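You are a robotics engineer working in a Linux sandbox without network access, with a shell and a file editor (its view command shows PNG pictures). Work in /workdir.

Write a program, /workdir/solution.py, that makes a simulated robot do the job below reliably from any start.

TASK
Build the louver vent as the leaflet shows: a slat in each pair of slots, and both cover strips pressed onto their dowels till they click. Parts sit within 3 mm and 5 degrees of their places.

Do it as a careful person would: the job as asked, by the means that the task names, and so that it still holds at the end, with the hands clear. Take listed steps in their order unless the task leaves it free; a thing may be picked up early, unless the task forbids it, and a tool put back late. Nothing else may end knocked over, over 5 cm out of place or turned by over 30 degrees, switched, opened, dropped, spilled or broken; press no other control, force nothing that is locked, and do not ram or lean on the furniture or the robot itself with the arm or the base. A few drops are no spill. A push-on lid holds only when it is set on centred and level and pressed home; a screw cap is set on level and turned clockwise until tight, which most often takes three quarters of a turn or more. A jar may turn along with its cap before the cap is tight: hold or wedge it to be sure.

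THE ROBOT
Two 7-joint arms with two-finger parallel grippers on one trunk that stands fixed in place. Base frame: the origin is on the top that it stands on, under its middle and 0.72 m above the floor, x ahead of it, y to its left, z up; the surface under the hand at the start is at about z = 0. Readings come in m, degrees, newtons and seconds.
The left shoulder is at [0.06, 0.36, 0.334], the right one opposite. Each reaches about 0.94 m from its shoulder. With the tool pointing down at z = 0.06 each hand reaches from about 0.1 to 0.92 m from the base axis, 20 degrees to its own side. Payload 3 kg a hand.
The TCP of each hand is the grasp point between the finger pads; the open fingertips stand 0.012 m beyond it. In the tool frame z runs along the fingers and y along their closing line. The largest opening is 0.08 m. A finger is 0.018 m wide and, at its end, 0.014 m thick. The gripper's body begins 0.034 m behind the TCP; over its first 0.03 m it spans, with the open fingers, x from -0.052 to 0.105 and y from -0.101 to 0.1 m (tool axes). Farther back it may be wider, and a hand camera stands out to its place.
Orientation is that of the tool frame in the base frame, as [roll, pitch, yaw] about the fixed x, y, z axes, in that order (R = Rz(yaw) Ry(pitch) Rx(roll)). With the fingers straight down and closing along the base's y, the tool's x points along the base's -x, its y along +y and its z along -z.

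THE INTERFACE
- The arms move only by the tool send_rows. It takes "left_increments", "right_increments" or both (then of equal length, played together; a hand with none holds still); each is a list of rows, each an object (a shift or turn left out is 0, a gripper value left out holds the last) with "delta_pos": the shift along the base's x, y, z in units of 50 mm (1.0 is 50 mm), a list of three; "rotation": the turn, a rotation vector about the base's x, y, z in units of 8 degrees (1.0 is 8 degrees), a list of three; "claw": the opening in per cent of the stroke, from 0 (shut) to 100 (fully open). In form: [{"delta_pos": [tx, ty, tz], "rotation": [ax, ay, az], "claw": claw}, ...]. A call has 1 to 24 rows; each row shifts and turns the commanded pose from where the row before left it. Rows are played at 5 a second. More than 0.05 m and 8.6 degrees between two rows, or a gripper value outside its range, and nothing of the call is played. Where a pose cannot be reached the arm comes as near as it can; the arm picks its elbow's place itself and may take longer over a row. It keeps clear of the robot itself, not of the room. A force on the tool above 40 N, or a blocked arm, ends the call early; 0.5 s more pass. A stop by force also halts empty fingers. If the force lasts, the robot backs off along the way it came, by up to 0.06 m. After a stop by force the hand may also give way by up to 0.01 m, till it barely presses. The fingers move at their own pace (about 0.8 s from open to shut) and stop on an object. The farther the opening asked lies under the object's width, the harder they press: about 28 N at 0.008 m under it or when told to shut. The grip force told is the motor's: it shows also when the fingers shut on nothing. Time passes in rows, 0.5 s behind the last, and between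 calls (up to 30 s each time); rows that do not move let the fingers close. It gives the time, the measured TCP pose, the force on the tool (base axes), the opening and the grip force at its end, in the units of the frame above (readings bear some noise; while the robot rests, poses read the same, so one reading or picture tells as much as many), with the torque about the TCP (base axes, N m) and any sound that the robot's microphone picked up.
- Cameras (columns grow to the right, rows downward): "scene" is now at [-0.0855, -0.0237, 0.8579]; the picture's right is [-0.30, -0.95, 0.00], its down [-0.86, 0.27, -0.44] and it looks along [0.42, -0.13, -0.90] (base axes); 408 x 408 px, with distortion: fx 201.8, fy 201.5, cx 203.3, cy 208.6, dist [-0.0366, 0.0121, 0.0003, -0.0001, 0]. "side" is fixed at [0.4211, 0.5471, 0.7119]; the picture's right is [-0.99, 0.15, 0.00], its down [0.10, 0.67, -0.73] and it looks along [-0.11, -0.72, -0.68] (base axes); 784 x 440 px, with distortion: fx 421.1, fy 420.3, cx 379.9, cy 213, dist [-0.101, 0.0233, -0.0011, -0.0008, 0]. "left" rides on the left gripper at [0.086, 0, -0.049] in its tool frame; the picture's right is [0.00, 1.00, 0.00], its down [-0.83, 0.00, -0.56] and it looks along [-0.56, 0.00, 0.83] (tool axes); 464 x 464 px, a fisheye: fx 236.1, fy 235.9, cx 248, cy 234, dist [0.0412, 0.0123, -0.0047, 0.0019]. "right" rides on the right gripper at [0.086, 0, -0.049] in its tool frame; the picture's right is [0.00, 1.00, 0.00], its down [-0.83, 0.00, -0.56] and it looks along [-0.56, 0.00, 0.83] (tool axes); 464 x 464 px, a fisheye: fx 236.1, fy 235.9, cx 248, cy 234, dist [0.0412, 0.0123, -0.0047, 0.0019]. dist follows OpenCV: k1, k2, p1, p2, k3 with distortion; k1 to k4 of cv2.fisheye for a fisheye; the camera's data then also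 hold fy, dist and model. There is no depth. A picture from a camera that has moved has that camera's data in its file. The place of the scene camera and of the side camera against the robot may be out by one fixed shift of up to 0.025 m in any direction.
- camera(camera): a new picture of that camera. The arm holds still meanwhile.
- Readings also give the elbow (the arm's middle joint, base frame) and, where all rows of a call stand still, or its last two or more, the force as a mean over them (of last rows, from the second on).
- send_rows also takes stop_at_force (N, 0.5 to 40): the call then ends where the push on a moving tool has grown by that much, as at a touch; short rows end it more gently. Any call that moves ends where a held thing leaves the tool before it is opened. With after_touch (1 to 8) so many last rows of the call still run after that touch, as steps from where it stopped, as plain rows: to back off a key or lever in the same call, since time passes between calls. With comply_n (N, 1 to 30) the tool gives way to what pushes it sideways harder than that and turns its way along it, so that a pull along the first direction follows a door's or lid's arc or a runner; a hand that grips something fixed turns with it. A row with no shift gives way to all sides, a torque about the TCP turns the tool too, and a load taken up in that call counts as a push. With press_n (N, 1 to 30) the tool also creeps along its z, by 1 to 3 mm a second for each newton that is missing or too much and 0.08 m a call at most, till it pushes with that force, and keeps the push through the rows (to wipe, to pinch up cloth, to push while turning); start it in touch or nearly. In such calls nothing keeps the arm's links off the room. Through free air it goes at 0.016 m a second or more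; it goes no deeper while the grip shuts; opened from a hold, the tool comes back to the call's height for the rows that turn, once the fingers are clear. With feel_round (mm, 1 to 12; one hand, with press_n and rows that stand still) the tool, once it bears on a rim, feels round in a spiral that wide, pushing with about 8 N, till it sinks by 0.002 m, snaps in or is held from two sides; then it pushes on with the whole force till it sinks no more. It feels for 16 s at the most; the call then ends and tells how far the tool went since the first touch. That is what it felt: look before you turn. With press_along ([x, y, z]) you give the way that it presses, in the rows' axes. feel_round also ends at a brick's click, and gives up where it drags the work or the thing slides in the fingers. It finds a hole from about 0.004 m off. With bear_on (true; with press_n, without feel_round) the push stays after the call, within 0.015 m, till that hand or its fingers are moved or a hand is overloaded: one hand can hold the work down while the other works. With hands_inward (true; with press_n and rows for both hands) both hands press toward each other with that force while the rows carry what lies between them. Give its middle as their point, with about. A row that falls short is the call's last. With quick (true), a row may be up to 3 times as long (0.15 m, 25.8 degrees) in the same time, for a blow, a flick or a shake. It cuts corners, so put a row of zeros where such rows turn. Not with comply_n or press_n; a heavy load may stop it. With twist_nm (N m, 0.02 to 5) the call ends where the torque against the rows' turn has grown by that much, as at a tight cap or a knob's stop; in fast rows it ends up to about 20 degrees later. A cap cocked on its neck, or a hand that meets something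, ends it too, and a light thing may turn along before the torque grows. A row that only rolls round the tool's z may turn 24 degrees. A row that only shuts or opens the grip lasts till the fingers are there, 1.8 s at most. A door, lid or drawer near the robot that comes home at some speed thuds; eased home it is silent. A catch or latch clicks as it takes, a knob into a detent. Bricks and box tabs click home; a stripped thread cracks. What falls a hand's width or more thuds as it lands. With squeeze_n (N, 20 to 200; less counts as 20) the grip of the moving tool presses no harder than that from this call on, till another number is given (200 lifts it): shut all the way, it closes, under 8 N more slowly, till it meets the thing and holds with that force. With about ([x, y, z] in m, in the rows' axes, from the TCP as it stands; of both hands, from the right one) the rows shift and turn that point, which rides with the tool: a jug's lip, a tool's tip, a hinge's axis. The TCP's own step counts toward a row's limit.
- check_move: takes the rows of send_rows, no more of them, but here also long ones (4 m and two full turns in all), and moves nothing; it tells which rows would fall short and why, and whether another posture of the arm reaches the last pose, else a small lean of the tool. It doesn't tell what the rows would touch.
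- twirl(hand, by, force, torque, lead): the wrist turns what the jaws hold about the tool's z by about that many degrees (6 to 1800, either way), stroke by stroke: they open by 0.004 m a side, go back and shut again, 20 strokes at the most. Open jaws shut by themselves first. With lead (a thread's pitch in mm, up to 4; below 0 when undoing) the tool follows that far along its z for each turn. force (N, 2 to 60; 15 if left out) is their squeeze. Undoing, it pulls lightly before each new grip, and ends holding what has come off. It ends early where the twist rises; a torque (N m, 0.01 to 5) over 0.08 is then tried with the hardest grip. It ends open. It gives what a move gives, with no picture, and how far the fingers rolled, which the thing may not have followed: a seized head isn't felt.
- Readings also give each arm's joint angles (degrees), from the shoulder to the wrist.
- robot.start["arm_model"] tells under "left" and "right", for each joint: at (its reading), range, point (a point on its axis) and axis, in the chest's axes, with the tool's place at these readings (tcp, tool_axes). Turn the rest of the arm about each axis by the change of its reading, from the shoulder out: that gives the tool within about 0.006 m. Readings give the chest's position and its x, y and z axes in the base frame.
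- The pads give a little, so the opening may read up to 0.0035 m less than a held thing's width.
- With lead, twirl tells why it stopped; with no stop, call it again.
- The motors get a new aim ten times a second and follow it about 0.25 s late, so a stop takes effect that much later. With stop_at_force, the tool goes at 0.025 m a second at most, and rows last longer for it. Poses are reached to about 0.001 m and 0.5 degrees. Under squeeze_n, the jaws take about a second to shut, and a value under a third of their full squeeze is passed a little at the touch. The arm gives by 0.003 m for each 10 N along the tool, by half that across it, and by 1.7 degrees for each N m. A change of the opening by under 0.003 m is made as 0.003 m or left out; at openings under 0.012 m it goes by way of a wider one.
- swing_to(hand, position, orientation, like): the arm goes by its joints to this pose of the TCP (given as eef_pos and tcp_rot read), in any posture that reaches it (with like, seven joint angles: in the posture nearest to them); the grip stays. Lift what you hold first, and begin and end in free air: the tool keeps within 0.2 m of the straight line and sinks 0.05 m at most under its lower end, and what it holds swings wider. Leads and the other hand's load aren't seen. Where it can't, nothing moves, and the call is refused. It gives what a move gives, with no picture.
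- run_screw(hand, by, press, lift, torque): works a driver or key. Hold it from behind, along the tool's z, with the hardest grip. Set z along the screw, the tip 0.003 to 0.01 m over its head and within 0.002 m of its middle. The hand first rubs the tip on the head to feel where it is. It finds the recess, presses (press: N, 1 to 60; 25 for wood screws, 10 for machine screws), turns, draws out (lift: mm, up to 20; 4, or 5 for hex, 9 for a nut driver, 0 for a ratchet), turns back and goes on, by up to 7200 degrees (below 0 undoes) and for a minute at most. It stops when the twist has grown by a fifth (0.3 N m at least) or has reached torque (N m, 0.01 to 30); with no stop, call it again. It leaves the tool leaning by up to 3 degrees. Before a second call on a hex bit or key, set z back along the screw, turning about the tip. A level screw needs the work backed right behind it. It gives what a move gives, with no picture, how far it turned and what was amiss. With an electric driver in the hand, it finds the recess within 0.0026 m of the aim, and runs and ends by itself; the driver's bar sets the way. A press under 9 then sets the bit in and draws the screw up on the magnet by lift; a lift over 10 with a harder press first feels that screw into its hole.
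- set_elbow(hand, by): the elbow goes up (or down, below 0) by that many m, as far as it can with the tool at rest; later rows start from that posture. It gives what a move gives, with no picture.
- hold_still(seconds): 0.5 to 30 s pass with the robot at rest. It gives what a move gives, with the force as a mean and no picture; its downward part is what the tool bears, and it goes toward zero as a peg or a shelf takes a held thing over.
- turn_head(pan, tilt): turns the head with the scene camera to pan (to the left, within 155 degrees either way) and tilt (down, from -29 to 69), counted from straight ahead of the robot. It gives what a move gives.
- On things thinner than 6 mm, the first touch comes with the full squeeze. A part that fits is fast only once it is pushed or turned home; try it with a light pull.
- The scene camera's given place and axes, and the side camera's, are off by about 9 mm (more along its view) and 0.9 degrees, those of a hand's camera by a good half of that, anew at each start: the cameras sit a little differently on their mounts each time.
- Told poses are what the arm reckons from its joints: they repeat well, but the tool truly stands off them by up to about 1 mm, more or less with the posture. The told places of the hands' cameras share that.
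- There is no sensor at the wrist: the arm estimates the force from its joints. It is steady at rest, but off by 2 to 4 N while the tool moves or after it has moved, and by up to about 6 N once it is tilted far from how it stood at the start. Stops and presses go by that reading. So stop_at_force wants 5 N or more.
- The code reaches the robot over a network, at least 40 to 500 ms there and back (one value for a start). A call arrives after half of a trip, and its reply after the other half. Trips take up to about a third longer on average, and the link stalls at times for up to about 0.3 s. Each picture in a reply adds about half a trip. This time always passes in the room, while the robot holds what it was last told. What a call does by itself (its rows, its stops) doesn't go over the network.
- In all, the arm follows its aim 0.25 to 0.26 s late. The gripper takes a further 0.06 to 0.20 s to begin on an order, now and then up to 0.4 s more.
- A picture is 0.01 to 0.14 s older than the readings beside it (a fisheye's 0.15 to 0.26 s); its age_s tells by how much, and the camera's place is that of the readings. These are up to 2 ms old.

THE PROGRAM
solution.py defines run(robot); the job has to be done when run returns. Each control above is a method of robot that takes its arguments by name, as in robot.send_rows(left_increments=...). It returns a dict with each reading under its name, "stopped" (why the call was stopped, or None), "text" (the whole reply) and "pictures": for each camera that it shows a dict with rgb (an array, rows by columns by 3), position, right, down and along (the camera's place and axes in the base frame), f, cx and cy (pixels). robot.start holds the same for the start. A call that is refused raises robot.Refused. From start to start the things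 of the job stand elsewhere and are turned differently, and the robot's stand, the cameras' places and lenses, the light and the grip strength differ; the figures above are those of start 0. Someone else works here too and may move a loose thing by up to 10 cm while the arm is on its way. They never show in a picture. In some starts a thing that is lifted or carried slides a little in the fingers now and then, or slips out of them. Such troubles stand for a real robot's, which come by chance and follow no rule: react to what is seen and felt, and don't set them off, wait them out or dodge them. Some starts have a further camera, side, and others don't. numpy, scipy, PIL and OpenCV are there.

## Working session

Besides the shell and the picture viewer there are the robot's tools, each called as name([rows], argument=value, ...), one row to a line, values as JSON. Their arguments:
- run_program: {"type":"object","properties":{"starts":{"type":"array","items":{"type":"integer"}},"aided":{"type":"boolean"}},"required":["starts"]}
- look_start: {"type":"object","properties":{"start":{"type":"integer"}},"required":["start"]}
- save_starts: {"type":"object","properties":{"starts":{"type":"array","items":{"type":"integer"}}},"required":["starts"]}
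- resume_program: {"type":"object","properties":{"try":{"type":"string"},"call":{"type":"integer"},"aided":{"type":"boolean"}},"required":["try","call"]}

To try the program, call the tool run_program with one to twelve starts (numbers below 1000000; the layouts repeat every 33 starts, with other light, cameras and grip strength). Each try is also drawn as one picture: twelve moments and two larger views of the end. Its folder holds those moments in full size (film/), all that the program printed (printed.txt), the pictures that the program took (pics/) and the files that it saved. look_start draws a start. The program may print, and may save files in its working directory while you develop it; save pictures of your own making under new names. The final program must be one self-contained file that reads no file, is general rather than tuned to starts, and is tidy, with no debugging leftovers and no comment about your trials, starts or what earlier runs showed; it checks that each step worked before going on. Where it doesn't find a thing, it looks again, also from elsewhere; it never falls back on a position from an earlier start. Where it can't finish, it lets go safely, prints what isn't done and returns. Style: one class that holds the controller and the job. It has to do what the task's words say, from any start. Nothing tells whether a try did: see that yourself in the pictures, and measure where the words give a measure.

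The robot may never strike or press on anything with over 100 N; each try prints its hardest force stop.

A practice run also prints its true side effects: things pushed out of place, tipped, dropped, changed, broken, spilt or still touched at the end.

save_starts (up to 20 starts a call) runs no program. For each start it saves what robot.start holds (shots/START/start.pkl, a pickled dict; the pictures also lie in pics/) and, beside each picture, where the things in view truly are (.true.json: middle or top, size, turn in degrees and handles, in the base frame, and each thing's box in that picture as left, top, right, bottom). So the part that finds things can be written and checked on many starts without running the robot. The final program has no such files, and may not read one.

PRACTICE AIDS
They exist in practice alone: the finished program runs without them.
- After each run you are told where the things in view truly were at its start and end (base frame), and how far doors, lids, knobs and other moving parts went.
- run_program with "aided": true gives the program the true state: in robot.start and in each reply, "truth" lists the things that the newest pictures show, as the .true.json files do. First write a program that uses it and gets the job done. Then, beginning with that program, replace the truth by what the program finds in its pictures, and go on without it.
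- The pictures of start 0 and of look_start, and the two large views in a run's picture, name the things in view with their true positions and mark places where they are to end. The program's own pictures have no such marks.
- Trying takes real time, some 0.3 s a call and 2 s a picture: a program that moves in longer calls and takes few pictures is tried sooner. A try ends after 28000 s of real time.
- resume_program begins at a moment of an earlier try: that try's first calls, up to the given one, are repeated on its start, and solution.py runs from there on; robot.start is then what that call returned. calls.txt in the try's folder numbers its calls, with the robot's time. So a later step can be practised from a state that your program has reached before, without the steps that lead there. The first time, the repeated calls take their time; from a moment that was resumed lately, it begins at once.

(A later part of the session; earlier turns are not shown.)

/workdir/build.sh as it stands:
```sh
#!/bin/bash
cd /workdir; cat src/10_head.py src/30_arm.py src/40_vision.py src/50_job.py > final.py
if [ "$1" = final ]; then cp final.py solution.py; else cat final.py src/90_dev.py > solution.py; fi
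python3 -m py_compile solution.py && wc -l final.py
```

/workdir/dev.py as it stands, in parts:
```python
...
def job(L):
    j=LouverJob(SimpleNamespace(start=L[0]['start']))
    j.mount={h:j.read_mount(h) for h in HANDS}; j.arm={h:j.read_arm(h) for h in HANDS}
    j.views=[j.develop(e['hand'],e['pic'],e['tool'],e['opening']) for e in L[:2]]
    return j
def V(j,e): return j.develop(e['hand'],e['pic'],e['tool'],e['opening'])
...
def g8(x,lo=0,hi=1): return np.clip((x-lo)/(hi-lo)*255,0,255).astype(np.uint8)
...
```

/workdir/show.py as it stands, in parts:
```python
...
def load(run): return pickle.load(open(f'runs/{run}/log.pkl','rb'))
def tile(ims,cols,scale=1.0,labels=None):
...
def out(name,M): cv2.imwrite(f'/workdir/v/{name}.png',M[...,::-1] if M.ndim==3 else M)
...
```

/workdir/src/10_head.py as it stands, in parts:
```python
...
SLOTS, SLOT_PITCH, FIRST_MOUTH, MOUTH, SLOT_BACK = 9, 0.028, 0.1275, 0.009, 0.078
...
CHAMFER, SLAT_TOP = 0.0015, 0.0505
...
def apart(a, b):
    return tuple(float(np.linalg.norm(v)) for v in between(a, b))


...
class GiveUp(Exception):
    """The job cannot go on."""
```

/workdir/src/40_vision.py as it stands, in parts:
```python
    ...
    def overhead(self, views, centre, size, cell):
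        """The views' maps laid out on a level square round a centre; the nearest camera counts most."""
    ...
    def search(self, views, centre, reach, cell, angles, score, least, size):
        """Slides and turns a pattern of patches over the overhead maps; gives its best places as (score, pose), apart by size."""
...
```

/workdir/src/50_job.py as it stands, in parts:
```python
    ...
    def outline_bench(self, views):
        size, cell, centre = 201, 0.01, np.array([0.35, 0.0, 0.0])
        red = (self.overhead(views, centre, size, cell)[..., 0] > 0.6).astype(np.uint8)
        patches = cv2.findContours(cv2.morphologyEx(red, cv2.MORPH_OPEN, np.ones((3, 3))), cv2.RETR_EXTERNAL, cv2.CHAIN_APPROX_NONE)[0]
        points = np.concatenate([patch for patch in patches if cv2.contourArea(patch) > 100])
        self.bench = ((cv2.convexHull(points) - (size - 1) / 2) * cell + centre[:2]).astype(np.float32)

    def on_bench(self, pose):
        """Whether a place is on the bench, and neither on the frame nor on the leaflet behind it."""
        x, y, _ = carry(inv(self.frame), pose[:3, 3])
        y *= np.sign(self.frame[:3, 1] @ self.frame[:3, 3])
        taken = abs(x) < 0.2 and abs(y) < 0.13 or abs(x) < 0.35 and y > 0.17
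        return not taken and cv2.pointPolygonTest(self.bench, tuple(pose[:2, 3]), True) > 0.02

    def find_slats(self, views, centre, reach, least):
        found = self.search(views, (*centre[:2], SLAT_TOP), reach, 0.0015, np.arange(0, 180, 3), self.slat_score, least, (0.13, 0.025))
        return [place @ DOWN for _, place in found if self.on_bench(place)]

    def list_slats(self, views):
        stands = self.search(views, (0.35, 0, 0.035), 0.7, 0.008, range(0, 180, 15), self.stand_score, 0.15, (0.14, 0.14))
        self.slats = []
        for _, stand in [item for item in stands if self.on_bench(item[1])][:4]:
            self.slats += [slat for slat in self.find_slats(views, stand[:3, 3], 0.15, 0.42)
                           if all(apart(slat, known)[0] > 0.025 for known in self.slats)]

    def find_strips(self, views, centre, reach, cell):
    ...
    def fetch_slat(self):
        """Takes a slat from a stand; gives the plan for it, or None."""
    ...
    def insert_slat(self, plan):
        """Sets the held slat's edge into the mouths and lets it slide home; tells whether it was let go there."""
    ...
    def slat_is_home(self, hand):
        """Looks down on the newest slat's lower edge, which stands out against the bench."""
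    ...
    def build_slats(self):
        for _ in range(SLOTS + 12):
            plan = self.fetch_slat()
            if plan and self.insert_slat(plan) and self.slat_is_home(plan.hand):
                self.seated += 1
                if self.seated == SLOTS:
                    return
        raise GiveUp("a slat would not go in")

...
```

```bash
cd /workdir; cat src/90_dev.py dev.py show.py t_survey.py
```

```text
# ======================= DEV ONLY =======================
def run(robot):
    import pickle, traceback, sys
    log, events = [], []
    class Dev(LouverJob):
        def look(self, hand):
            self.send(hand, [{}])
            r = self.robot.camera(camera=hand)
            tag = sys._getframe(1).f_code.co_name
            tag = sys._getframe(2).f_code.co_name if tag == '<listcomp>' else tag
            log.append(dict(tag=tag, hand=hand, pic=r['pictures'][hand], tool=self.tool(hand), truth=r.get('truth'), opening=self.opening(hand),
                            state={k: v for k, v in self.state.items() if k not in ('pictures', 'truth', 'arm_model')}, mount=self.mount[hand].copy(),
                            frame=self.frames.get(hand), seated=self.seated, fits=[]))
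            events.append(f"{self.state['clock']:.1f} look#{len(log)-1} {tag} {hand}")
            return self.develop(hand, r['pictures'][hand], self.tool(hand), self.opening(hand))
        def fit(self, views, edges, channel, pose, doubt, mount_doubt=(0, 0)):
            f = super().fit(views, edges, channel, pose, doubt, mount_doubt)
            log[-1]['fits'].append((edges.astype(np.float32), pose, f.pose, f.met))
            d = inv(pose) @ f.pose
            if len(log[-1]['fits']) < 4: events.append(f"      fit n={len(edges)} met={f.met:.2f} {np.round(d[:3,3]*1e3,1)} {np.round(Rotation.from_matrix(d[:3,:3]).as_rotvec(degrees=True),1)}")
            return f
        def note(self, r):
            super().note(r)
            fr = sys._getframe(1); names = []
            while fr and len(names) < 4:
                if fr.f_code.co_name not in ('send', 'note', 'wrapped'): names.append(fr.f_code.co_name)
                fr = fr.f_back
            extra = [l[:160] for l in r['text'].split('\n') if l.startswith(('heard', 'stopped')) or 'short' in l]
            h = self.last
            events.append(f"{r['clock']:.1f} {'<'.join(names[:3])} {h[0]} {np.round(np.array(r[h+'_eef_pos'])*1e3,1).tolist()} {r[h+'_tcp_rot']} F={r[h+'_contact_force']} o={r[h+'_opening']} q={np.round(r[h+'_joint angles']).astype(int).tolist()} {extra or ''}")
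            if r.get('truth'): trail.append((r['clock'], r['truth']))
        def send(self, hand, rows, **o):
            self.last = hand; super().send(hand, rows, **o)
        def swing(self, hand, pose):
            self.last = hand; ok = super().swing(hand, pose)
            if not ok: flag(f"swing failed {hand} {np.round(pose[:3,3],3)}")
            return ok
    trail = []
    def flag(text):
        events.append('!! ' + text); flags.append(f"{job.state['clock']:.0f}s {text}")
    flags = []
    def watch(name, bad):
        f = getattr(LouverJob, name)
        def wrapped(self, *a, **k):
            r = f(self, *a, **k)
            if bad(r): flag(name + ' failed')
            return r
        setattr(Dev, name, wrapped)
    for name in ('take', 'entered', 'slat_is_home', 'press_strip', 'travel', 'insert_slat'): watch(name, lambda r: not r)
    for name in ('locate_slat', 'locate_strip', 'present', 'choose', 'set_strip'): watch(name, lambda r: r is None)
    job = Dev(robot)
    try: job.run()
    except Exception: traceback.print_exc(file=sys.stdout)
    if log: log[0]['start'] = robot.start; log[0]['trail'] = trail
    pickle.dump(log, open('log.pkl', 'wb')); open('events.txt', 'w').write('\n'.join(events) + '\n')
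    hard = [l for l in job.state['text'].split('\n') if 'hardest press' in l]
    print('seated', job.seated, 'covers', len(job.covers), hard, '; '.join(flags[:8]))
import importlib.util,sys,glob,time,os
from show import *
np.set_printoptions(suppress=True,linewidth=200,precision=2)
src=''.join(open(f'/workdir/src/{n}.py').read() for n in ('10_head','30_arm','40_vision','50_job'))
exec(compile(src,'sol','exec'))
def job(L):
    j=LouverJob(SimpleNamespace(start=L[0]['start']))
    j.mount={h:j.read_mount(h) for h in HANDS}; j.arm={h:j.read_arm(h) for h in HANDS}
    j.views=[j.develop(e['hand'],e['pic'],e['tool'],e['opening']) for e in L[:2]]
    return j
def V(j,e): return j.develop(e['hand'],e['pic'],e['tool'],e['opening'])
RUNS=['010_start0']+[f'012_start{s}' for s in (28,7,16,1,3,4,5)]
def truth(e,name): return [t for t in e['truth'] if t['name']==name]
def g8(x,lo=0,hi=1): return np.clip((x-lo)/(hi-lo)*255,0,255).astype(np.uint8)
light=lambda v:v.light
brown=lambda v:v.brown
def six(T): return np.r_[T[:3,3]*1e3,Rotation.from_matrix(T[:3,:3]).as_rotvec(degrees=True)]
def calib(j,L,verbose=False,n=4):
    f=j.search(j.views,(0.35,0,0.025),0.5,0.005,range(0,180,4),j.frame_score,0.1,(0.3,0.2))[0][1]
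    E=j.frame_edges(); j.frames={}
    t=[t for t in L[0]['start']['truth'] if t['name']=='louver frame'][0]; j.true=shift(*t['centre'][:2])@turn('z',t['yaw'])
    for h in HANDS:
        vs=[V(j,e) for e in L if e['tag']=='cal' and e['hand']==h][:n]
        c=at_height(j.search(vs[:1],f[:3,3],0.04,0.002,heading(f[:,0])+np.arange(-5,6),j.frame_score,0.1,(0.3,0.2))[0][1],0)
        r=[j.fit(vs[:1],E,light,c@turn('z',a)@shift(z=z),(.004,.004,.005,.7,.7,1.0)) for a in (0,180) for z in (-.009,0,.009)]
        b=max(r,key=lambda x:x.met)
        flat=shift(*b.pose[:2,3])@turn('z',heading(b.pose[:,0]))
        m0=j.mount[h]; j.mount[h]=inv(vs[0].tool)@shift(z=-b.pose[2,3])@j.camera(vs[0])
        r2=j.fit(vs,E,light,flat,(.003,.003,.0001,.03,.03,.3),(.003,.5))
        j.mount[h]=j.mount[h]@r2.mount; m=inv(m0)@j.mount[h]
        r3=j.fit(vs,E,light,r2.pose,(.001,.001,.0001,.02,.02,.1),(.001,.2))
        j.mount[h]=j.mount[h]@r3.mount; j.frames[h]=r3.pose
        if verbose: print(' ',h[0],np.round([x.met for x in r+[r2,r3]],2),six(inv(j.true)@r3.pose),six(m@r3.mount),np.abs(six(r3.mount)).max().round(2))
def draw(j,v,items,scale=2,box=None):
    im=cv2.resize((v.rgb*(0.6+0.4*v.clear[...,None])).astype(np.uint8),None,fx=scale,fy=scale,interpolation=cv2.INTER_CUBIC)
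    for (E,p),c in zip(items,[(0,255,0),(0,255,255),(255,0,255)]):
        for u,w in (j.project(v,carry(p,E[:,0]))+0.5)*scale-0.5:
            if 0<=u<im.shape[1] and 0<=w<im.shape[0]: cv2.circle(im,(int(round(u)),int(round(w))),1,c,-1)
    return im if box is None else np.ascontiguousarray(im[box[1]*scale:box[3]*scale,box[0]*scale:box[2]*scale])
import sys,pickle,cv2,numpy as np
def load(run): return pickle.load(open(f'runs/{run}/log.pkl','rb'))
def tile(ims,cols,scale=1.0,labels=None):
    h=max(i.shape[0] for i in ims); w=max(i.shape[1] for i in ims)
    h2,w2=int(h*scale),int(w*scale)
    rows=(len(ims)+cols-1)//cols
    M=np.zeros((rows*h2,cols*w2,3),np.uint8)
    for k,i in enumerate(ims):
        if i.ndim==2: i=np.dstack([i]*3)
        i=cv2.resize(i,(int(i.shape[1]*scale),int(i.shape[0]*scale)),interpolation=cv2.INTER_CUBIC if scale>1 else cv2.INTER_AREA)
        r,c=divmod(k,cols); M[r*h2:r*h2+i.shape[0],c*w2:c*w2+i.shape[1]]=i
        cv2.putText(M,str(labels[k] if labels else k),(c*w2+3,r*h2+14),0,0.5,(0,255,0),1)
    return M
def out(name,M): cv2.imwrite(f'/workdir/v/{name}.png',M[...,::-1] if M.ndim==3 else M)
if __name__=='__main__':
    L=load(sys.argv[1]); idx=eval(sys.argv[2]); idx=[i for i in idx if i<len(L)]
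    flip=len(sys.argv)>5
    out('a',tile([np.ascontiguousarray(L[i]['pic']['rgb'][::-1,::-1]) if flip else L[i]['pic']['rgb'] for i in idx],int(sys.argv[3]),float(sys.argv[4]),[f"{i} {L[i]['tag']}" for i in idx]))
exec(open('dev.py').read())
def fmt(found,T,mod=180):
    o=[]
    for v,p in found:
        t=min(T,key=lambda t:np.linalg.norm(np.array(t['centre'][:2])-p[:2,3])) if T else None
        d=np.linalg.norm(np.array(t['centre'][:2])-p[:2,3])*1e3 if t else 999
        o.append(f"{v:.2f}({d:.0f},{(heading(p[:,0])-t['yaw']+mod/2)%mod-mod/2:.0f})" if d<40 else f"{v:.2f}X[{p[0,3]:.2f},{p[1,3]:.2f}]")
    return ' '.join(o)
for r in (sys.argv[1:] or RUNS):
    L=load(r); j=job(L); t=time.time()
    f=j.search(j.views,(0.35,0,0.025),0.5,0.005,range(0,180,4),j.frame_score,0.1,(0.3,0.2)); t1=time.time()
    s=j.search(j.views,(0.35,0,0.035),0.7,0.008,range(0,180,15),j.stand_score,0.15,(0.14,0.14)); t2=time.time()
    p=j.search(j.views,(0.3,0,0.012),0.7,0.004,range(0,180,2),j.strip_score,0.15,(0.3,0.022)); t3=time.time()
    sl=[x for v,c in s[:4] for x in j.search(j.views,(c[0,3],c[1,3],SLAT_TOP),0.13,0.002,range(0,180,3),j.slat_score,0.2,(0.13,0.02))]
    print('  L',fmt(sorted(sl,key=lambda x:-x[0])[:14],truth(L[0],'louver slat')),time.time()-t3)
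    S=L[0]['start']['truth']
    print(r,np.round([t1-t,t2-t1,t3-t2],1),'\n  S',fmt(s[:5],[t for t in S if t['name']=='slat stand']))
```

run_program(starts=[0], aided=true)

```text
start 0: the program ran to its end; ended at 461 s after 333 calls; force stops 0; side effects: none; picture: runs/015_start0/film.png
truly, at the start (base frame, m): louver slat middle [0.409, 0.246, 0.031], turned -88.0 degrees; louver slat middle [0.41, 0.206, 0.031], turned -88.0 degrees; louver slat middle [0.412, 0.166, 0.031], turned -88.0 degrees; louver slat middle [0.413, 0.126, 0.031], turned -88.0 degrees; louver slat middle [0.345, -0.39, 0.031], turned -124.0 degrees; louver slat middle [0.322, -0.423, 0.031], turned -124.0 degrees; louver slat middle [0.3, -0.456, 0.031], turned -124.0 degrees; louver slat middle [0.278, -0.489, 0.031], turned -124.0 degrees; louver slat middle [0.256, -0.523, 0.031], turned -124.0 degrees; cover strip middle [0.215, -0.083, 0.006], turned -92.0 degrees; cover strip middle [0.276, -0.134, 0.006], turned -89.0 degrees; leaflet middle [0.702, -0.117, 0.133], turned -93.0 degrees; slat stand middle [0.3, -0.456, 0.012], turned -34.0 degrees; louver frame middle [0.445, -0.13, 0.023], turned -90.0 degrees; slat stand middle [0.411, 0.186, 0.012], turned 2.0 degrees
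truly, at the end (base frame, m): louver slat middle [0.41, -0.086, 0.003], turned 158.0 degrees; louver slat middle [0.446, -0.185, 0.02], turned -90.0 degrees; louver slat middle [0.445, -0.213, 0.02], turned -90.0 degrees; louver slat middle [0.445, -0.241, 0.02], turned -90.0 degrees; louver slat middle [0.445, -0.158, 0.02], turned -90.0 degrees; louver slat middle [0.322, -0.423, 0.031], turned -124.0 degrees; louver slat middle [0.3, -0.456, 0.031], turned -124.0 degrees; louver slat middle [0.278, -0.489, 0.031], turned -124.0 degrees; louver slat middle [0.256, -0.523, 0.031], turned -124.0 degrees; cover strip middle [0.215, -0.083, 0.006], turned -92.0 degrees; cover strip middle [0.276, -0.134, 0.006], turned -89.0 degrees
Not finished, a slat would not go in: 5 slats and 2 cover strips are not in place.
seated 4 covers 0 [] 164s swing failed right [ 0.425 -0.204  0.125]; 164s travel failed; 164s present failed; 166s insert_slat failed; 211s locate_slat failed; 228s locate_slat failed; 245s locate_slat failed; 261s locate_slat failed
```

```bash
cd /workdir; cut -c1-190 runs/015_start0/events.txt | sed -n '28,75p'; grep -n '!!' runs/015_start0/events.txt | head -30
```

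```text
29.8 look#7 calibrate right
32.5 swing<swing<travel r [445.2, -79.8, 139.4] [-179.9, -9.8, 139.9] F=[-2.4, 1.6, 1.0] o=0.08 q=[31, 9, 3, 140, 16, 35, 61] 
33.4 look<calibrate<run r [445.5, -79.7, 139.9] [180.0, -9.8, 140.0] F=[-4.0, 1.8, 0.8] o=0.08 q=[31, 8, 3, 140, 16, 36, 61] 
33.4 look#8 calibrate right
36.4 swing<swing<travel r [445.2, -200.0, 124.7] [154.7, -8.8, -175.8] F=[-0.8, 2.9, 1.6] o=0.08 q=[14, 5, 2, 148, 45, 39, -24] 
37.2 look<calibrate<run r [445.3, -199.7, 124.8] [154.7, -8.9, -175.8] F=[-0.8, 2.9, 1.5] o=0.08 q=[14, 5, 2, 148, 45, 39, -24] 
37.2 look#9 calibrate right
      fit n=390 met=0.95 [-0.1  5.7 12.9] [-0.4  0.2 -0.1]
      fit n=390 met=0.95 [-0.1  5.7  6.9] [-0.4  0.2 -0.1]
      fit n=390 met=0.95 [-0.1  5.7  0.9] [-0.5  0.2 -0.1]
41.5 grip<fetch_slat<build_slats r [445.3, -199.7, 124.7] [154.7, -8.9, -175.8] F=[-0.7, 2.9, 1.5] o=0.026 q=[14, 5, 2, 148, 45, 39, -24] 
44.1 swing<swing<travel r [411.5, 131.7, 124.6] [180.0, 0.3, -177.1] F=[-1.1, 3.2, 0.3] o=0.026 q=[55, 26, 0, 116, 0, 38, 52] 
45.4 move<travel<fetch_slat r [412.2, 130.7, 87.3] [-179.9, 0.0, -177.1] F=[-0.3, 1.7, 0.9] o=0.026 q=[54, 30, 0, 115, 0, 35, 52] 
46.2 look<fetch_slat<build_slats r [412.1, 130.7, 87.6] [-179.9, 0.0, -177.1] F=[-0.9, 1.7, 0.7] o=0.026 q=[54, 30, 0, 115, 0, 34, 52] 
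46.2 look#10 fetch_slat right
      fit n=124 met=0.77 [-2.4 -0.6 -0.1] [ 0.  -0.  -0.3]
47.5 move<take<fetch_slat r [412.8, 124.9, 72.7] [-179.9, 0.0, -178.1] F=[-1.7, 3.0, 2.7] o=0.026 q=[54, 32, 0, 116, 0, 32, 52] 
48.8 move<settle<take r [412.8, 125.0, 68.8] [-179.9, 0.0, -178.1] F=[-0.2, 0.0, 2.3] o=0.026 q=[54, 32, 0, 116, 0, 32, 52] 
50.2 move<take<fetch_slat r [412.9, 125.1, 52.3] [-179.9, 0.0, -178.1] F=[-0.1, 1.8, 1.0] o=0.026 q=[54, 34, 0, 115, 0, 31, 52] 
51.5 grip<take<fetch_slat r [412.9, 125.0, 52.4] [-179.9, 0.0, -178.1] F=[-0.1, 1.8, 1.2] o=0.0053 q=[54, 34, 0, 115, 0, 31, 52] 
52.7 move<take<fetch_slat r [412.8, 125.0, 72.3] [-179.9, 0.0, -178.1] F=[-2.2, 3.2, -1.7] o=0.0053 q=[54, 32, 0, 116, 0, 32, 52] 
54.0 move<withdraw<travel r [412.4, 125.1, 125.1] [-179.9, 0.0, -178.1] F=[-0.7, 2.6, -0.7] o=0.0053 q=[54, 26, 0, 116, 0, 38, 52] 
57.2 swing<swing<travel r [424.0, -287.7, 125.1] [149.2, 0.1, 179.9] F=[-1.4, 3.8, 0.7] o=0.0053 q=[11, -2, -7, 158, 58, 37, -47] 
58.4 move<travel<present r [424.8, -287.1, 87.1] [149.1, 0.0, 180.0] F=[-1.0, 4.8, 1.6] o=0.0053 q=[11, 6, -6, 155, 66, 35, -56] 
59.3 look<inspect<present r [424.6, -287.3, 87.2] [149.1, 0.0, 180.0] F=[-0.9, 4.8, 1.7] o=0.0053 q=[11, 6, -6, 155, 66, 35, -56] 
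59.3 look#11 inspect right
      fit n=124 met=0.50 [0.2 0.  0.8] [-0.2 -0.6  0. ]
      fit n=124 met=0.50 [0.4 0.  1. ] [-0.1 -0.9  0.1]
      fit n=124 met=0.88 [ 2.3  0.1 -0.3] [0.  3.2 0.2]
61.2 move<present<insert_slat r [427.8, -287.4, 87.0] [148.8, -2.9, -178.2] F=[-2.7, 3.1, 1.1] o=0.0053 q=[3, 7, 1, 154, 60, 37, -51] 
62.1 look<inspect<present r [427.8, -287.2, 87.2] [148.8, -2.9, -178.2] F=[-2.7, 3.2, 1.0] o=0.0053 q=[3, 7, 1, 154, 60, 37, -51] 
62.1 look#12 inspect right
      fit n=124 met=0.86 [-0.3 -0.   0.1] [-0.   0.4 -0. ]
      fit n=390 met=0.92 [ 0.2  0.3 -0.1] [-0.1  0.1 -0. ]
63.8 move<settle<insert_slat r [446.7, -281.2, 76.0] [148.8, -2.9, -178.2] F=[-3.6, 3.4, 0.4] o=0.0053 q=[4, 11, 1, 150, 60, 36, -51] 
65.0 move<settle<insert_slat r [446.6, -281.1, 76.0] [149.0, -2.4, -178.2] F=[-1.1, 6.3, 0.9] o=0.0053 q=[4, 11, 1, 150, 61, 36, -52] 
66.3 move<settle<insert_slat r [447.0, -280.4, 76.1] [149.0, -2.4, -178.2] F=[-1.5, 4.0, 0.1] o=0.0053 q=[4, 11, 1, 150, 61, 36, -52] 
67.5 move<settle<insert_slat r [447.1, -281.4, 76.2] [148.9, -2.8, -178.7] F=[-0.6, 2.8, 2.2] o=0.0053 q=[4, 11, 1, 150, 61, 36, -51] 
69.0 move<insert_slat<build_slats r [446.2, -275.0, 65.6] [148.8, -2.4, -178.8] F=[-2.9, 2.7, 6.0] o=0.0053 q=[4, 13, 2, 149, 64, 35, -54] 
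69.8 look<entered<insert_slat r [446.2, -274.9, 65.4] [148.8, -2.4, -178.8] F=[-2.6, 2.9, 5.7] o=0.0053 q=[4, 13, 2, 149, 64, 35, -54] 
69.8 look#13 entered right
      fit n=100 met=0.00 [-0.  -0.2 -0. ] [ 0.1  1.3 -0.5]
72.0 grip<insert_slat<build_slats r [446.1, -274.9, 65.3] [148.7, -2.4, -178.8] F=[-1.2, 4.5, 2.3] o=0.0122 q=[4, 13, 2, 149, 64, 35, -54] 
72.8 insert_slat<build_slats<run r [446.1, -274.9, 65.3] [148.7, -2.4, -178.8] F=[-1.2, 4.5, 2.3] o=0.0122 q=[4, 13, 2, 149, 64, 35, -54] 
74.1 move<insert_slat<build_slats r [446.1, -286.7, 84.7] [148.6, -2.8, -178.8] F=[-3.4, 4.7, 0.2] o=0.0122 q=[3, 10, 1, 150, 59, 37, -50] 
75.3 move<slat_is_home<build_slats r [447.2, -246.1, 125.4] [148.7, -2.9, -178.7] F=[-0.5, 2.1, -0.1] o=0.0122 q=[6, 3, 3, 152, 57, 38, -41] 
76.2 look<slat_is_home<build_slats r [447.4, -246.5, 125.2] [148.5, -2.9, -178.7] F=[-0.4, 2.0, -0.1] o=0.0122 q=[6, 3, 3, 152, 57, 38, -41] 
76.2 look#14 slat_is_home right
161:!! swing failed right [ 0.425 -0.204  0.125]
162:!! travel failed
163:!! present failed
165:!! insert_slat failed
206:!! locate_slat failed
218:!! locate_slat failed
230:!! locate_slat failed
242:!! locate_slat failed
254:!! locate_slat failed
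266:!! locate_slat failed
278:!! locate_slat failed
290:!! locate_slat failed
302:!! locate_slat failed
314:!! locate_slat failed
326:!! locate_slat failed
338:!! locate_slat failed
350:!! locate_slat failed
362:!! locate_slat failed
374:!! locate_slat failed
386:!! locate_slat failed
```

View /workdir/runs/015_start0/film.png

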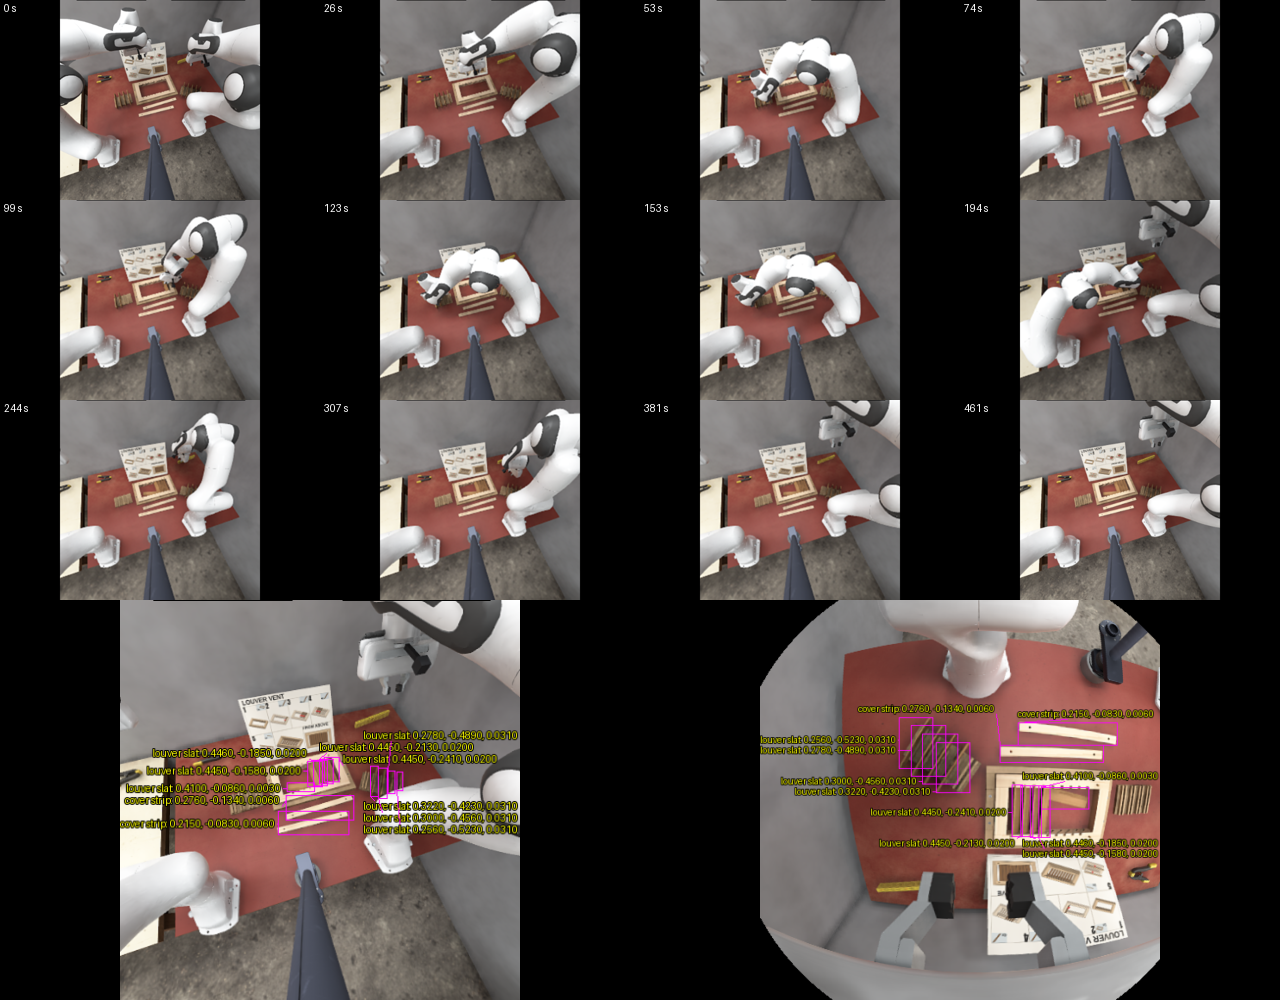

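```bash
cd /workdir; cut -c1-230 runs/015_start0/events.txt | sed -n '148,222p' | grep -v 'fit n=390'
```

```text
149.5 swing<swing<travel r [407.3, 248.9, 125.1] [179.9, -0.2, -177.2] F=[0.4, 0.8, 0.6] o=0.0262 q=[60, 41, 0, 90, 0, 49, 57] 
150.8 move<travel<fetch_slat r [407.4, 249.3, 87.8] [-179.9, 0.1, -177.2] F=[-0.2, 3.5, 1.4] o=0.0262 q=[60, 44, 0, 90, 0, 46, 58] 
151.6 look<fetch_slat<build_slats r [407.4, 249.3, 87.6] [-179.9, 0.1, -177.1] F=[-0.3, 3.5, 1.4] o=0.0262 q=[60, 44, 0, 90, 0, 46, 58] 
151.6 look#23 fetch_slat right
      fit n=124 met=0.95 [-2.1 -0.6 -0.1] [ 0.  -0.  -0.4]
153.1 move<take<fetch_slat r [408.6, 245.7, 72.4] [-179.9, 0.1, -178.1] F=[-1.9, 1.5, 0.3] o=0.0262 q=[60, 46, 0, 90, 0, 44, 58] 
154.3 move<settle<take r [408.8, 245.8, 68.4] [-179.8, 0.1, -178.1] F=[-4.3, 1.7, 0.6] o=0.0262 q=[60, 46, 0, 90, 0, 44, 58] 
155.6 move<settle<take r [408.9, 245.9, 68.6] [-179.9, 0.1, -178.1] F=[-0.6, 1.2, 2.3] o=0.0262 q=[60, 46, 0, 90, 0, 44, 58] 
157.0 move<take<fetch_slat r [408.9, 245.6, 52.8] [-179.9, 0.1, -178.1] F=[-1.8, 1.9, 3.2] o=0.0262 q=[60, 48, 0, 89, 0, 43, 58] 
158.2 grip<take<fetch_slat r [408.8, 245.7, 52.9] [-179.9, 0.1, -178.1] F=[-1.9, 2.1, 3.4] o=0.0053 q=[60, 48, 0, 89, 0, 43, 58] 
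159.5 move<take<fetch_slat r [408.8, 245.6, 73.3] [-179.9, 0.1, -178.1] F=[-2.1, 2.5, 0.2] o=0.0053 q=[60, 46, 0, 90, 0, 44, 58] 
160.7 move<withdraw<travel r [408.5, 245.8, 124.9] [179.8, -0.2, -178.1] F=[-0.9, 1.6, 1.0] o=0.0053 q=[60, 40, 0, 91, 0, 49, 58] 
164.5 swing<swing<travel r [424.1, -205.3, 125.0] [148.4, -0.1, -179.9] F=[-1.0, 4.7, 0.5] o=0.0 q=[21, 0, -3, 156, 68, 33, -43] ['stopped (right hand): the held thing left the tool; the commanded pose is now the measured one']
!! swing failed right [ 0.425 -0.204  0.125]
!! travel failed
!! present failed
165.7 grip<put_back<insert_slat r [424.1, -205.2, 125.0] [148.4, -0.1, -179.9] F=[-1.1, 4.7, 0.5] o=0.014 q=[21, 0, -3, 156, 68, 33, -43] 
!! insert_slat failed
167.4 grip<fetch_slat<build_slats l [340.0, 360.3, 500.2] [179.9, -20.0, -179.9] F=[-0.1, -1.3, 0.1] o=0.026 q=[0, -35, 0, 125, 0, 110, 0] 
170.1 swing<swing<park r [340.1, -360.3, 500.1] [179.9, -20.0, -179.9] F=[-1.2, -0.1, 1.8] o=0.014 q=[-1, -35, 0, 125, 0, 110, 0] 
174.2 swing<swing<travel l [336.1, -384.7, 125.1] [179.9, -5.9, -33.1] F=[1.5, -0.6, -0.2] o=0.026 q=[70, 58, 0, 60, -4, 57, -141] 
175.4 move<travel<fetch_slat l [336.7, -384.4, 87.7] [179.9, -5.9, -33.0] F=[-0.2, -1.1, 0.2] o=0.026 q=[70, 62, 0, 59, -4, 55, -140] 
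176.3 look<fetch_slat<build_slats l [336.5, -384.3, 87.4] [179.9, -5.9, -33.0] F=[0.0, -1.1, 0.0] o=0.026 q=[70, 62, 0, 59, -4, 54, -140] 
176.3 look#24 fetch_slat left
      fit n=124 met=0.77 [-1.5 -0.1  0.1] [ 0.   0.  -0.5]
177.6 move<take<fetch_slat l [336.1, -384.4, 72.8] [179.9, -5.9, -34.0] F=[0.8, -1.7, -0.2] o=0.026 q=[70, 63, 0, 59, -5, 54, -141] 
178.9 move<settle<take l [335.9, -384.0, 68.5] [179.9, -5.9, -34.0] F=[1.0, -0.3, -0.2] o=0.026 q=[70, 63, 0, 59, -5, 53, -141] 
180.3 move<take<fetch_slat l [336.1, -383.9, 52.6] [179.9, -5.9, -34.0] F=[1.0, -0.7, -0.4] o=0.026 q=[70, 65, 1, 58, -5, 52, -141] 
181.6 grip<take<fetch_slat l [336.2, -383.8, 52.7] [179.9, -5.9, -34.0] F=[1.1, -0.6, -0.2] o=0.0053 q=[70, 65, 1, 58, -5, 52, -141] 
182.8 move<take<fetch_slat l [335.9, -383.5, 72.3] [180.0, -5.9, -34.0] F=[0.3, -0.1, -1.2] o=0.0053 q=[70, 63, 1, 59, -5, 53, -141] 
184.1 move<withdraw<travel l [336.3, -384.4, 124.9] [179.9, -5.9, -34.0] F=[0.9, -0.4, -1.5] o=0.0053 q=[69, 58, 2, 60, -6, 57, -141] 
185.7 swing<swing<travel l [444.4, -202.8, 124.3] [-148.8, -5.2, -3.4] F=[-0.3, -0.7, -0.4] o=0.0053 q=[60, 54, 2, 64, -21, 87, -114] 
187.0 move<travel<present l [447.7, -203.5, 88.1] [-148.9, -5.2, -3.4] F=[0.5, -1.2, 1.4] o=0.0053 q=[60, 58, 2, 63, -21, 84, -114] 
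187.8 look<inspect<present l [447.6, -203.1, 87.8] [-148.9, -5.1, -3.4] F=[0.4, -1.2, 0.8] o=0.0053 q=[60, 58, 2, 63, -21, 84, -114] 
187.8 look#25 inspect left
      fit n=124 met=0.78 [0.2 0.1 0. ] [ 0. -0.  0.]
189.6 move<settle<insert_slat l [434.5, -196.1, 77.1] [-148.9, -5.1, -2.9] F=[-0.2, -0.1, 0.5] o=0.0053 q=[60, 56, 2, 68, -21, 82, -112] 
190.8 move<settle<insert_slat l [435.5, -196.6, 76.1] [-148.9, -5.1, -2.9] F=[0.1, -0.6, 0.9] o=0.0053 q=[60, 56, 2, 68, -21, 82, -112] 
192.0 move<settle<insert_slat l [434.7, -196.4, 76.7] [-148.9, -5.1, -2.9] F=[0.3, 0.0, 0.2] o=0.0053 q=[60, 56, 2, 68, -22, 82, -112] 
193.5 move<insert_slat<build_slats l [434.8, -189.9, 66.4] [-149.0, -5.1, -2.9] F=[1.7, -3.5, 0.6] o=0.0053 q=[60, 56, 2, 70, -22, 80, -111] 
194.3 look<entered<insert_slat l [434.4, -189.1, 64.7] [-149.0, -5.1, -2.9] F=[0.8, -1.2, 0.0] o=0.0053 q=[60, 56, 2, 71, -22, 80, -111] 
194.3 look#26 entered left
      fit n=100 met=0.00 [ 0.  -0.  -0.1] [-0.  -0.1  0.1]
195.9 grip<insert_slat<build_slats l [434.5, -188.9, 64.5] [-149.0, -5.1, -2.9] F=[0.7, 0.5, 0.2] o=0.0122 q=[60, 56, 2, 71, -22, 80, -111] 
196.8 insert_slat<build_slats<run l [434.5, -188.9, 64.5] [-149.0, -5.1, -2.9] F=[0.5, 0.4, 0.2] o=0.0122 q=[60, 56, 2, 71, -22, 79, -111] 
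198.0 move<insert_slat<build_slats l [434.8, -201.5, 85.3] [-149.0, -5.1, -2.9] F=[-1.5, 0.4, -0.6] o=0.0122 q=[60, 56, 2, 66, -22, 83, -112] 
199.2 move<slat_is_home<build_slats l [434.0, -161.6, 125.4] [-149.1, -5.2, -3.0] F=[-0.4, -0.4, -0.3] o=0.0122 q=[58, 45, 3, 81, -22, 80, -112] 
200.1 look<slat_is_home<build_slats l [434.2, -161.4, 125.2] [-149.0, -5.1, -2.9] F=[-0.5, -0.4, -0.4] o=0.0122 q=[58, 45, 3, 81, -22, 80, -112] 
200.1 look#27 slat_is_home left
      fit n=40 met=0.00 [ 0.  -0.  -0.7] [-0.   0.1 -0. ]
201.6 grip<fetch_slat<build_slats r [340.1, -360.4, 500.0] [179.9, -19.9, -180.0] F=[-0.2, 1.1, 1.2] o=0.026 q=[-1, -35, 0, 125, 0, 110, 0] 
205.1 swing<swing<park l [340.2, 360.3, 500.0] [180.0, -19.8, -179.8] F=[-0.5, -0.5, -0.2] o=0.0122 q=[0, -35, 0, 125, 0, 110, 0] 
207.9 swing<swing<travel r [444.2, -557.7, 124.5] [-179.8, -0.2, 102.3] F=[-1.1, 2.2, 0.3] o=0.026 q=[-19, 4, -8, 150, 2, 26, 49] 
210.6 move<travel<fetch_slat r [682.0, -557.6, 87.8] [179.9, 0.0, 102.2] F=[-1.1, 3.3, 0.5] o=0.026 q=[-14, 37, -4, 103, 4, 40, 58] 
211.4 look<fetch_slat<build_slats r [681.4, -558.0, 88.2] [179.9, 0.0, 102.2] F=[-1.4, 3.1, -0.1] o=0.026 q=[-14, 37, -4, 104, 4, 40, 58] 
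211.4 look#28 fetch_slat right
!! locate_slat failed
214.3 move<withdraw<park r [444.1, -557.4, 124.8] [179.7, 0.1, 102.2] F=[-2.6, 2.9, 1.7] o=0.026 q=[-17, 4, -10, 151, 2, 25, 49] 
217.1 swing<swing<park r [340.0, -359.9, 500.3] [-179.9, -19.8, -180.0] F=[-0.5, 2.8, 0.2] o=0.026 q=[1, -35, 0, 125, 0, 110, 0] 
218.0 look<survey<search_again l [340.1, 360.2, 500.0] [180.0, -19.8, -179.9] F=[-0.4, -0.8, 0.3] o=0.0122 q=[0, -35, 0, 125, 0, 110, 0] 
218.0 look#29 survey left
219.0 look<survey<search_again r [340.3, -359.9, 500.1] [-179.9, -19.9, -180.0] F=[-0.5, 2.9, 0.1] o=0.026 q=[1, -35, 0, 125, 0, 110, 0] 
219.0 look#30 survey right
221.6 grip<fetch_slat<build_slats r [340.3, -359.9, 500.0] [-179.9, -19.9, -180.0] F=[-0.6, 2.8, 0.1] o=0.026 q=[1, -35, 0, 125, 0, 110, 0] 
224.5 swing<swing<travel r [444.9, -492.6, 125.1] [179.9, 0.0, 99.0] F=[-0.4, 2.6, 0.7] o=0.026 q=[-16, 1, -2, 155, 0, 24, 62] 
227.1 move<travel<fetch_slat r [677.7, -492.2, 87.4] [-180.0, 0.0, 99.1] F=[-0.8, 4.9, 1.6] o=0.026 q=[-13, 34, 1, 109, -1, 37, 69] 
228.0 look<fetch_slat<build_slats r [677.2, -491.7, 87.8] [-180.0, 0.1, 99.1] F=[0.9, 3.6, 2.6] o=0.026 q=[-13, 34, 1, 109, -1, 37, 69] 
228.0 look#31 fetch_slat right
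!! locate_slat failed
230.9 move<withdraw<park r [443.9, -491.8, 125.2] [179.8, 0.1, 99.1] F=[-1.4, 1.4, 0.3] o=0.026 q=[-16, 1, -3, 155, 0, 24, 62] 
233.9 swing<swing<park r [339.9, -359.5, 500.1] [-179.8, -19.9, -180.0] F=[-1.7, 3.3, 0.2] o=0.026 q=[1, -35, 0, 125, 0, 110, 0] 
234.8 look<survey<search_again l [340.2, 360.3, 500.0] [180.0, -19.8, -179.9] F=[-0.7, -0.8, 0.4] o=0.0122 q=[0, -35, 0, 125, 0, 110, 0] 
234.8 look#32 survey left
```

```bash
cd /workdir; python3 show.py 015_start0 '[11,13,14,25,26,27,28,29,30]' 3 0.9
```

```text
(no output)
```

View /workdir/v/a.png

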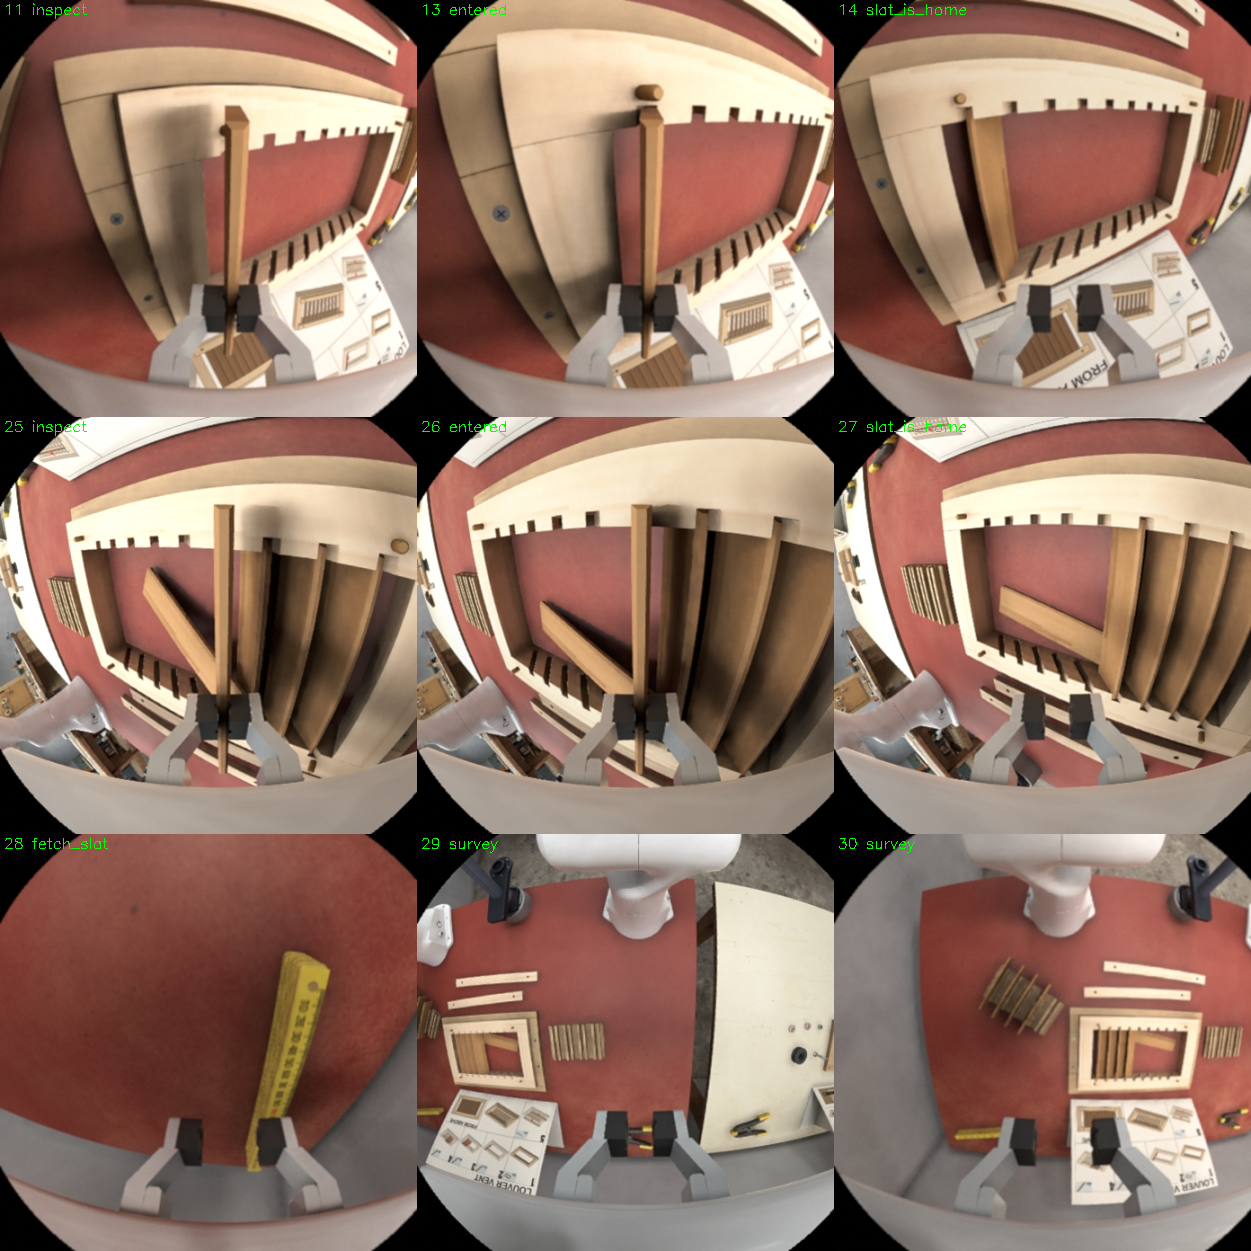

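```bash
cd /workdir; cat > t1.py <<'E'
exec(open('dev.py').read())
L=load('015_start0'); j=job(L)
j.frame=L[25]['frame']; 
for h,i in (('left',25),('right',30)): j.mount[h]=L[i]['mount']
for pair in ((0,1),(29,30)):
    vs=[V(j,L[i]) for i in pair]
    j.outline_bench(vs)
    st=j.search(vs,(0.35,0,0.035),0.7,0.008,range(0,180,15),j.stand_score,0.15,(0.14,0.14))
    for v,p in st[:6]:
        print(round(v,2),p[:2,3],j.on_bench(p),[(round(s,2),q[:2,3].round(3).tolist()) for s,q in j.search(vs,(*p[:2,3],SLAT_TOP),0.15,0.0015,np.arange(0,180,3),j.slat_score,0.42,(0.13,0.025))])
m=j.overhead(vs,np.array([0.35,0,0.02]),400,0.004)
out('a',tile([g8(m[...,0]),g8(m[...,1]),g8(vs[1].brown,0,2)],3,1))
E
python3 t1.py
```

```text
0.51 [0.41 0.19] True [(0.93, [0.408, 0.21]), (0.91, [0.412, 0.131]), (0.85, [0.408, 0.249]), (0.85, [0.409, 0.171])]
0.4 [ 0.29 -0.49] True [(0.77, [0.257, -0.519]), (0.73, [0.28, -0.487]), (0.72, [0.302, -0.455]), (0.63, [0.323, -0.424]), (0.56, [0.345, -0.39])]
0.29 [ 0.65 -0.23] False []
0.27 [0.59 0.53] False [(0.59, [0.461, 0.555]), (0.52, [0.597, 0.531])]
0.22 [0.11 0.54] False [(0.79, [0.237, 0.554]), (0.45, [0.103, 0.554])]
0.19 [ 0.69 -0.56] True [(0.79, [0.682, -0.556])]
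0.7 [ 0.45 -0.2 ] False [(0.6, [0.442, -0.198]), (0.52, [0.44, -0.225])]
0.42 [ 0.29 -0.47] True [(0.82, [0.258, -0.52]), (0.79, [0.279, -0.488]), (0.71, [0.301, -0.455]), (0.64, [0.322, -0.424])]
0.4 [0.41 0.18] True []
0.24 [0.6  0.54] False [(0.69, [0.594, 0.534]), (0.59, [0.45, 0.554])]
0.22 [0.41 0.02] False []
0.21 [ 0.65 -0.25] False []
```

View /workdir/v/a.png

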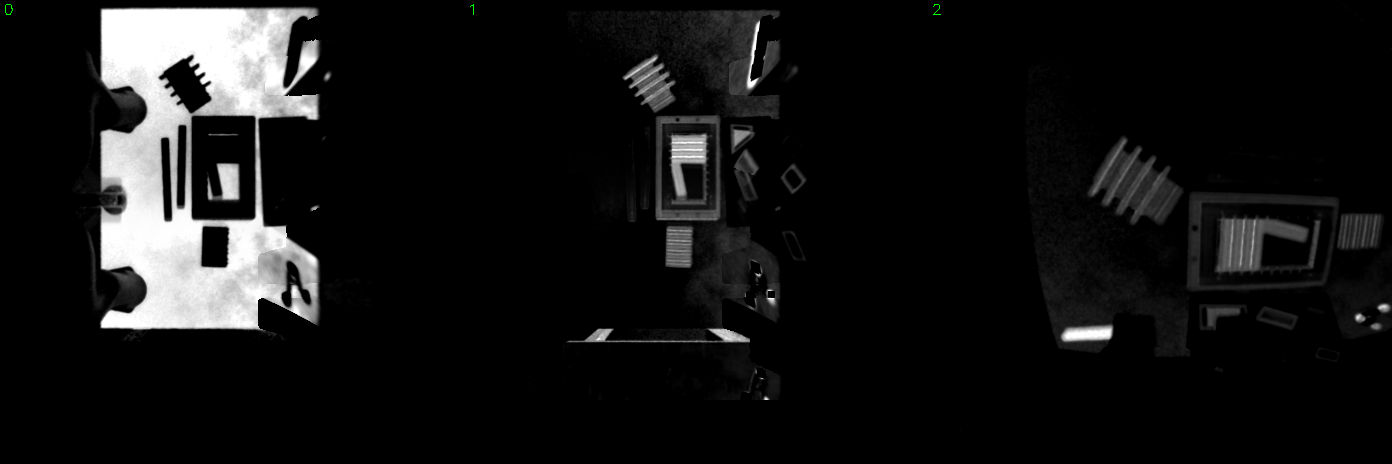

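```bash
cd /workdir; python3 - <<'E'
p='src/50_job.py'; s=open(p).read()
s=s.replace('''        stands = self.search(views, (0.35, 0, 0.035), 0.7, 0.008, range(0, 180, 15), self.stand_score, 0.15, (0.14, 0.14))
        self.slats = []
        for _, stand in [item for item in stands if self.on_bench(item[1])][:4]:
            self.slats += [slat for slat in self.find_slats(views, stand[:3, 3], 0.15, 0.42)
                           if all(apart(slat, known)[0] > 0.025 for known in self.slats)]
''','''        stands = self.search(views, (0.35, 0, 0.035), 0.7, 0.008, range(0, 180, 15), self.stand_score, 0.15, (0.14, 0.14))
        self.slats = []
        for _, stand in [item for item in stands if self.on_bench(item[1])][:2]:
            self.slats += [slat for slat in self.find_slats(views, stand[:3, 3], 0.15, 0.42)
                           if all(apart(slat, known)[0] > 0.025 for known in self.slats)]
''')
s=s.replace('''        for _ in range(SLOTS + 12):
            plan = self.fetch_slat()
            if plan and self.insert_slat(plan) and self.slat_is_home(plan.hand):
                self.seated += 1
                if self.seated == SLOTS:
                    return
        raise GiveUp("a slat would not go in")''','''        for _ in range(SLOTS + 4):
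            plan = self.fetch_slat()
            if plan and self.insert_slat(plan) and self.slat_is_home(plan.hand):
                self.seated += 1
                if self.seated == SLOTS:
                    return
        raise GiveUp("a slat would not go in")''')
open(p,'w').write(s)
E
./build.sh
```

```text
903 final.py
```

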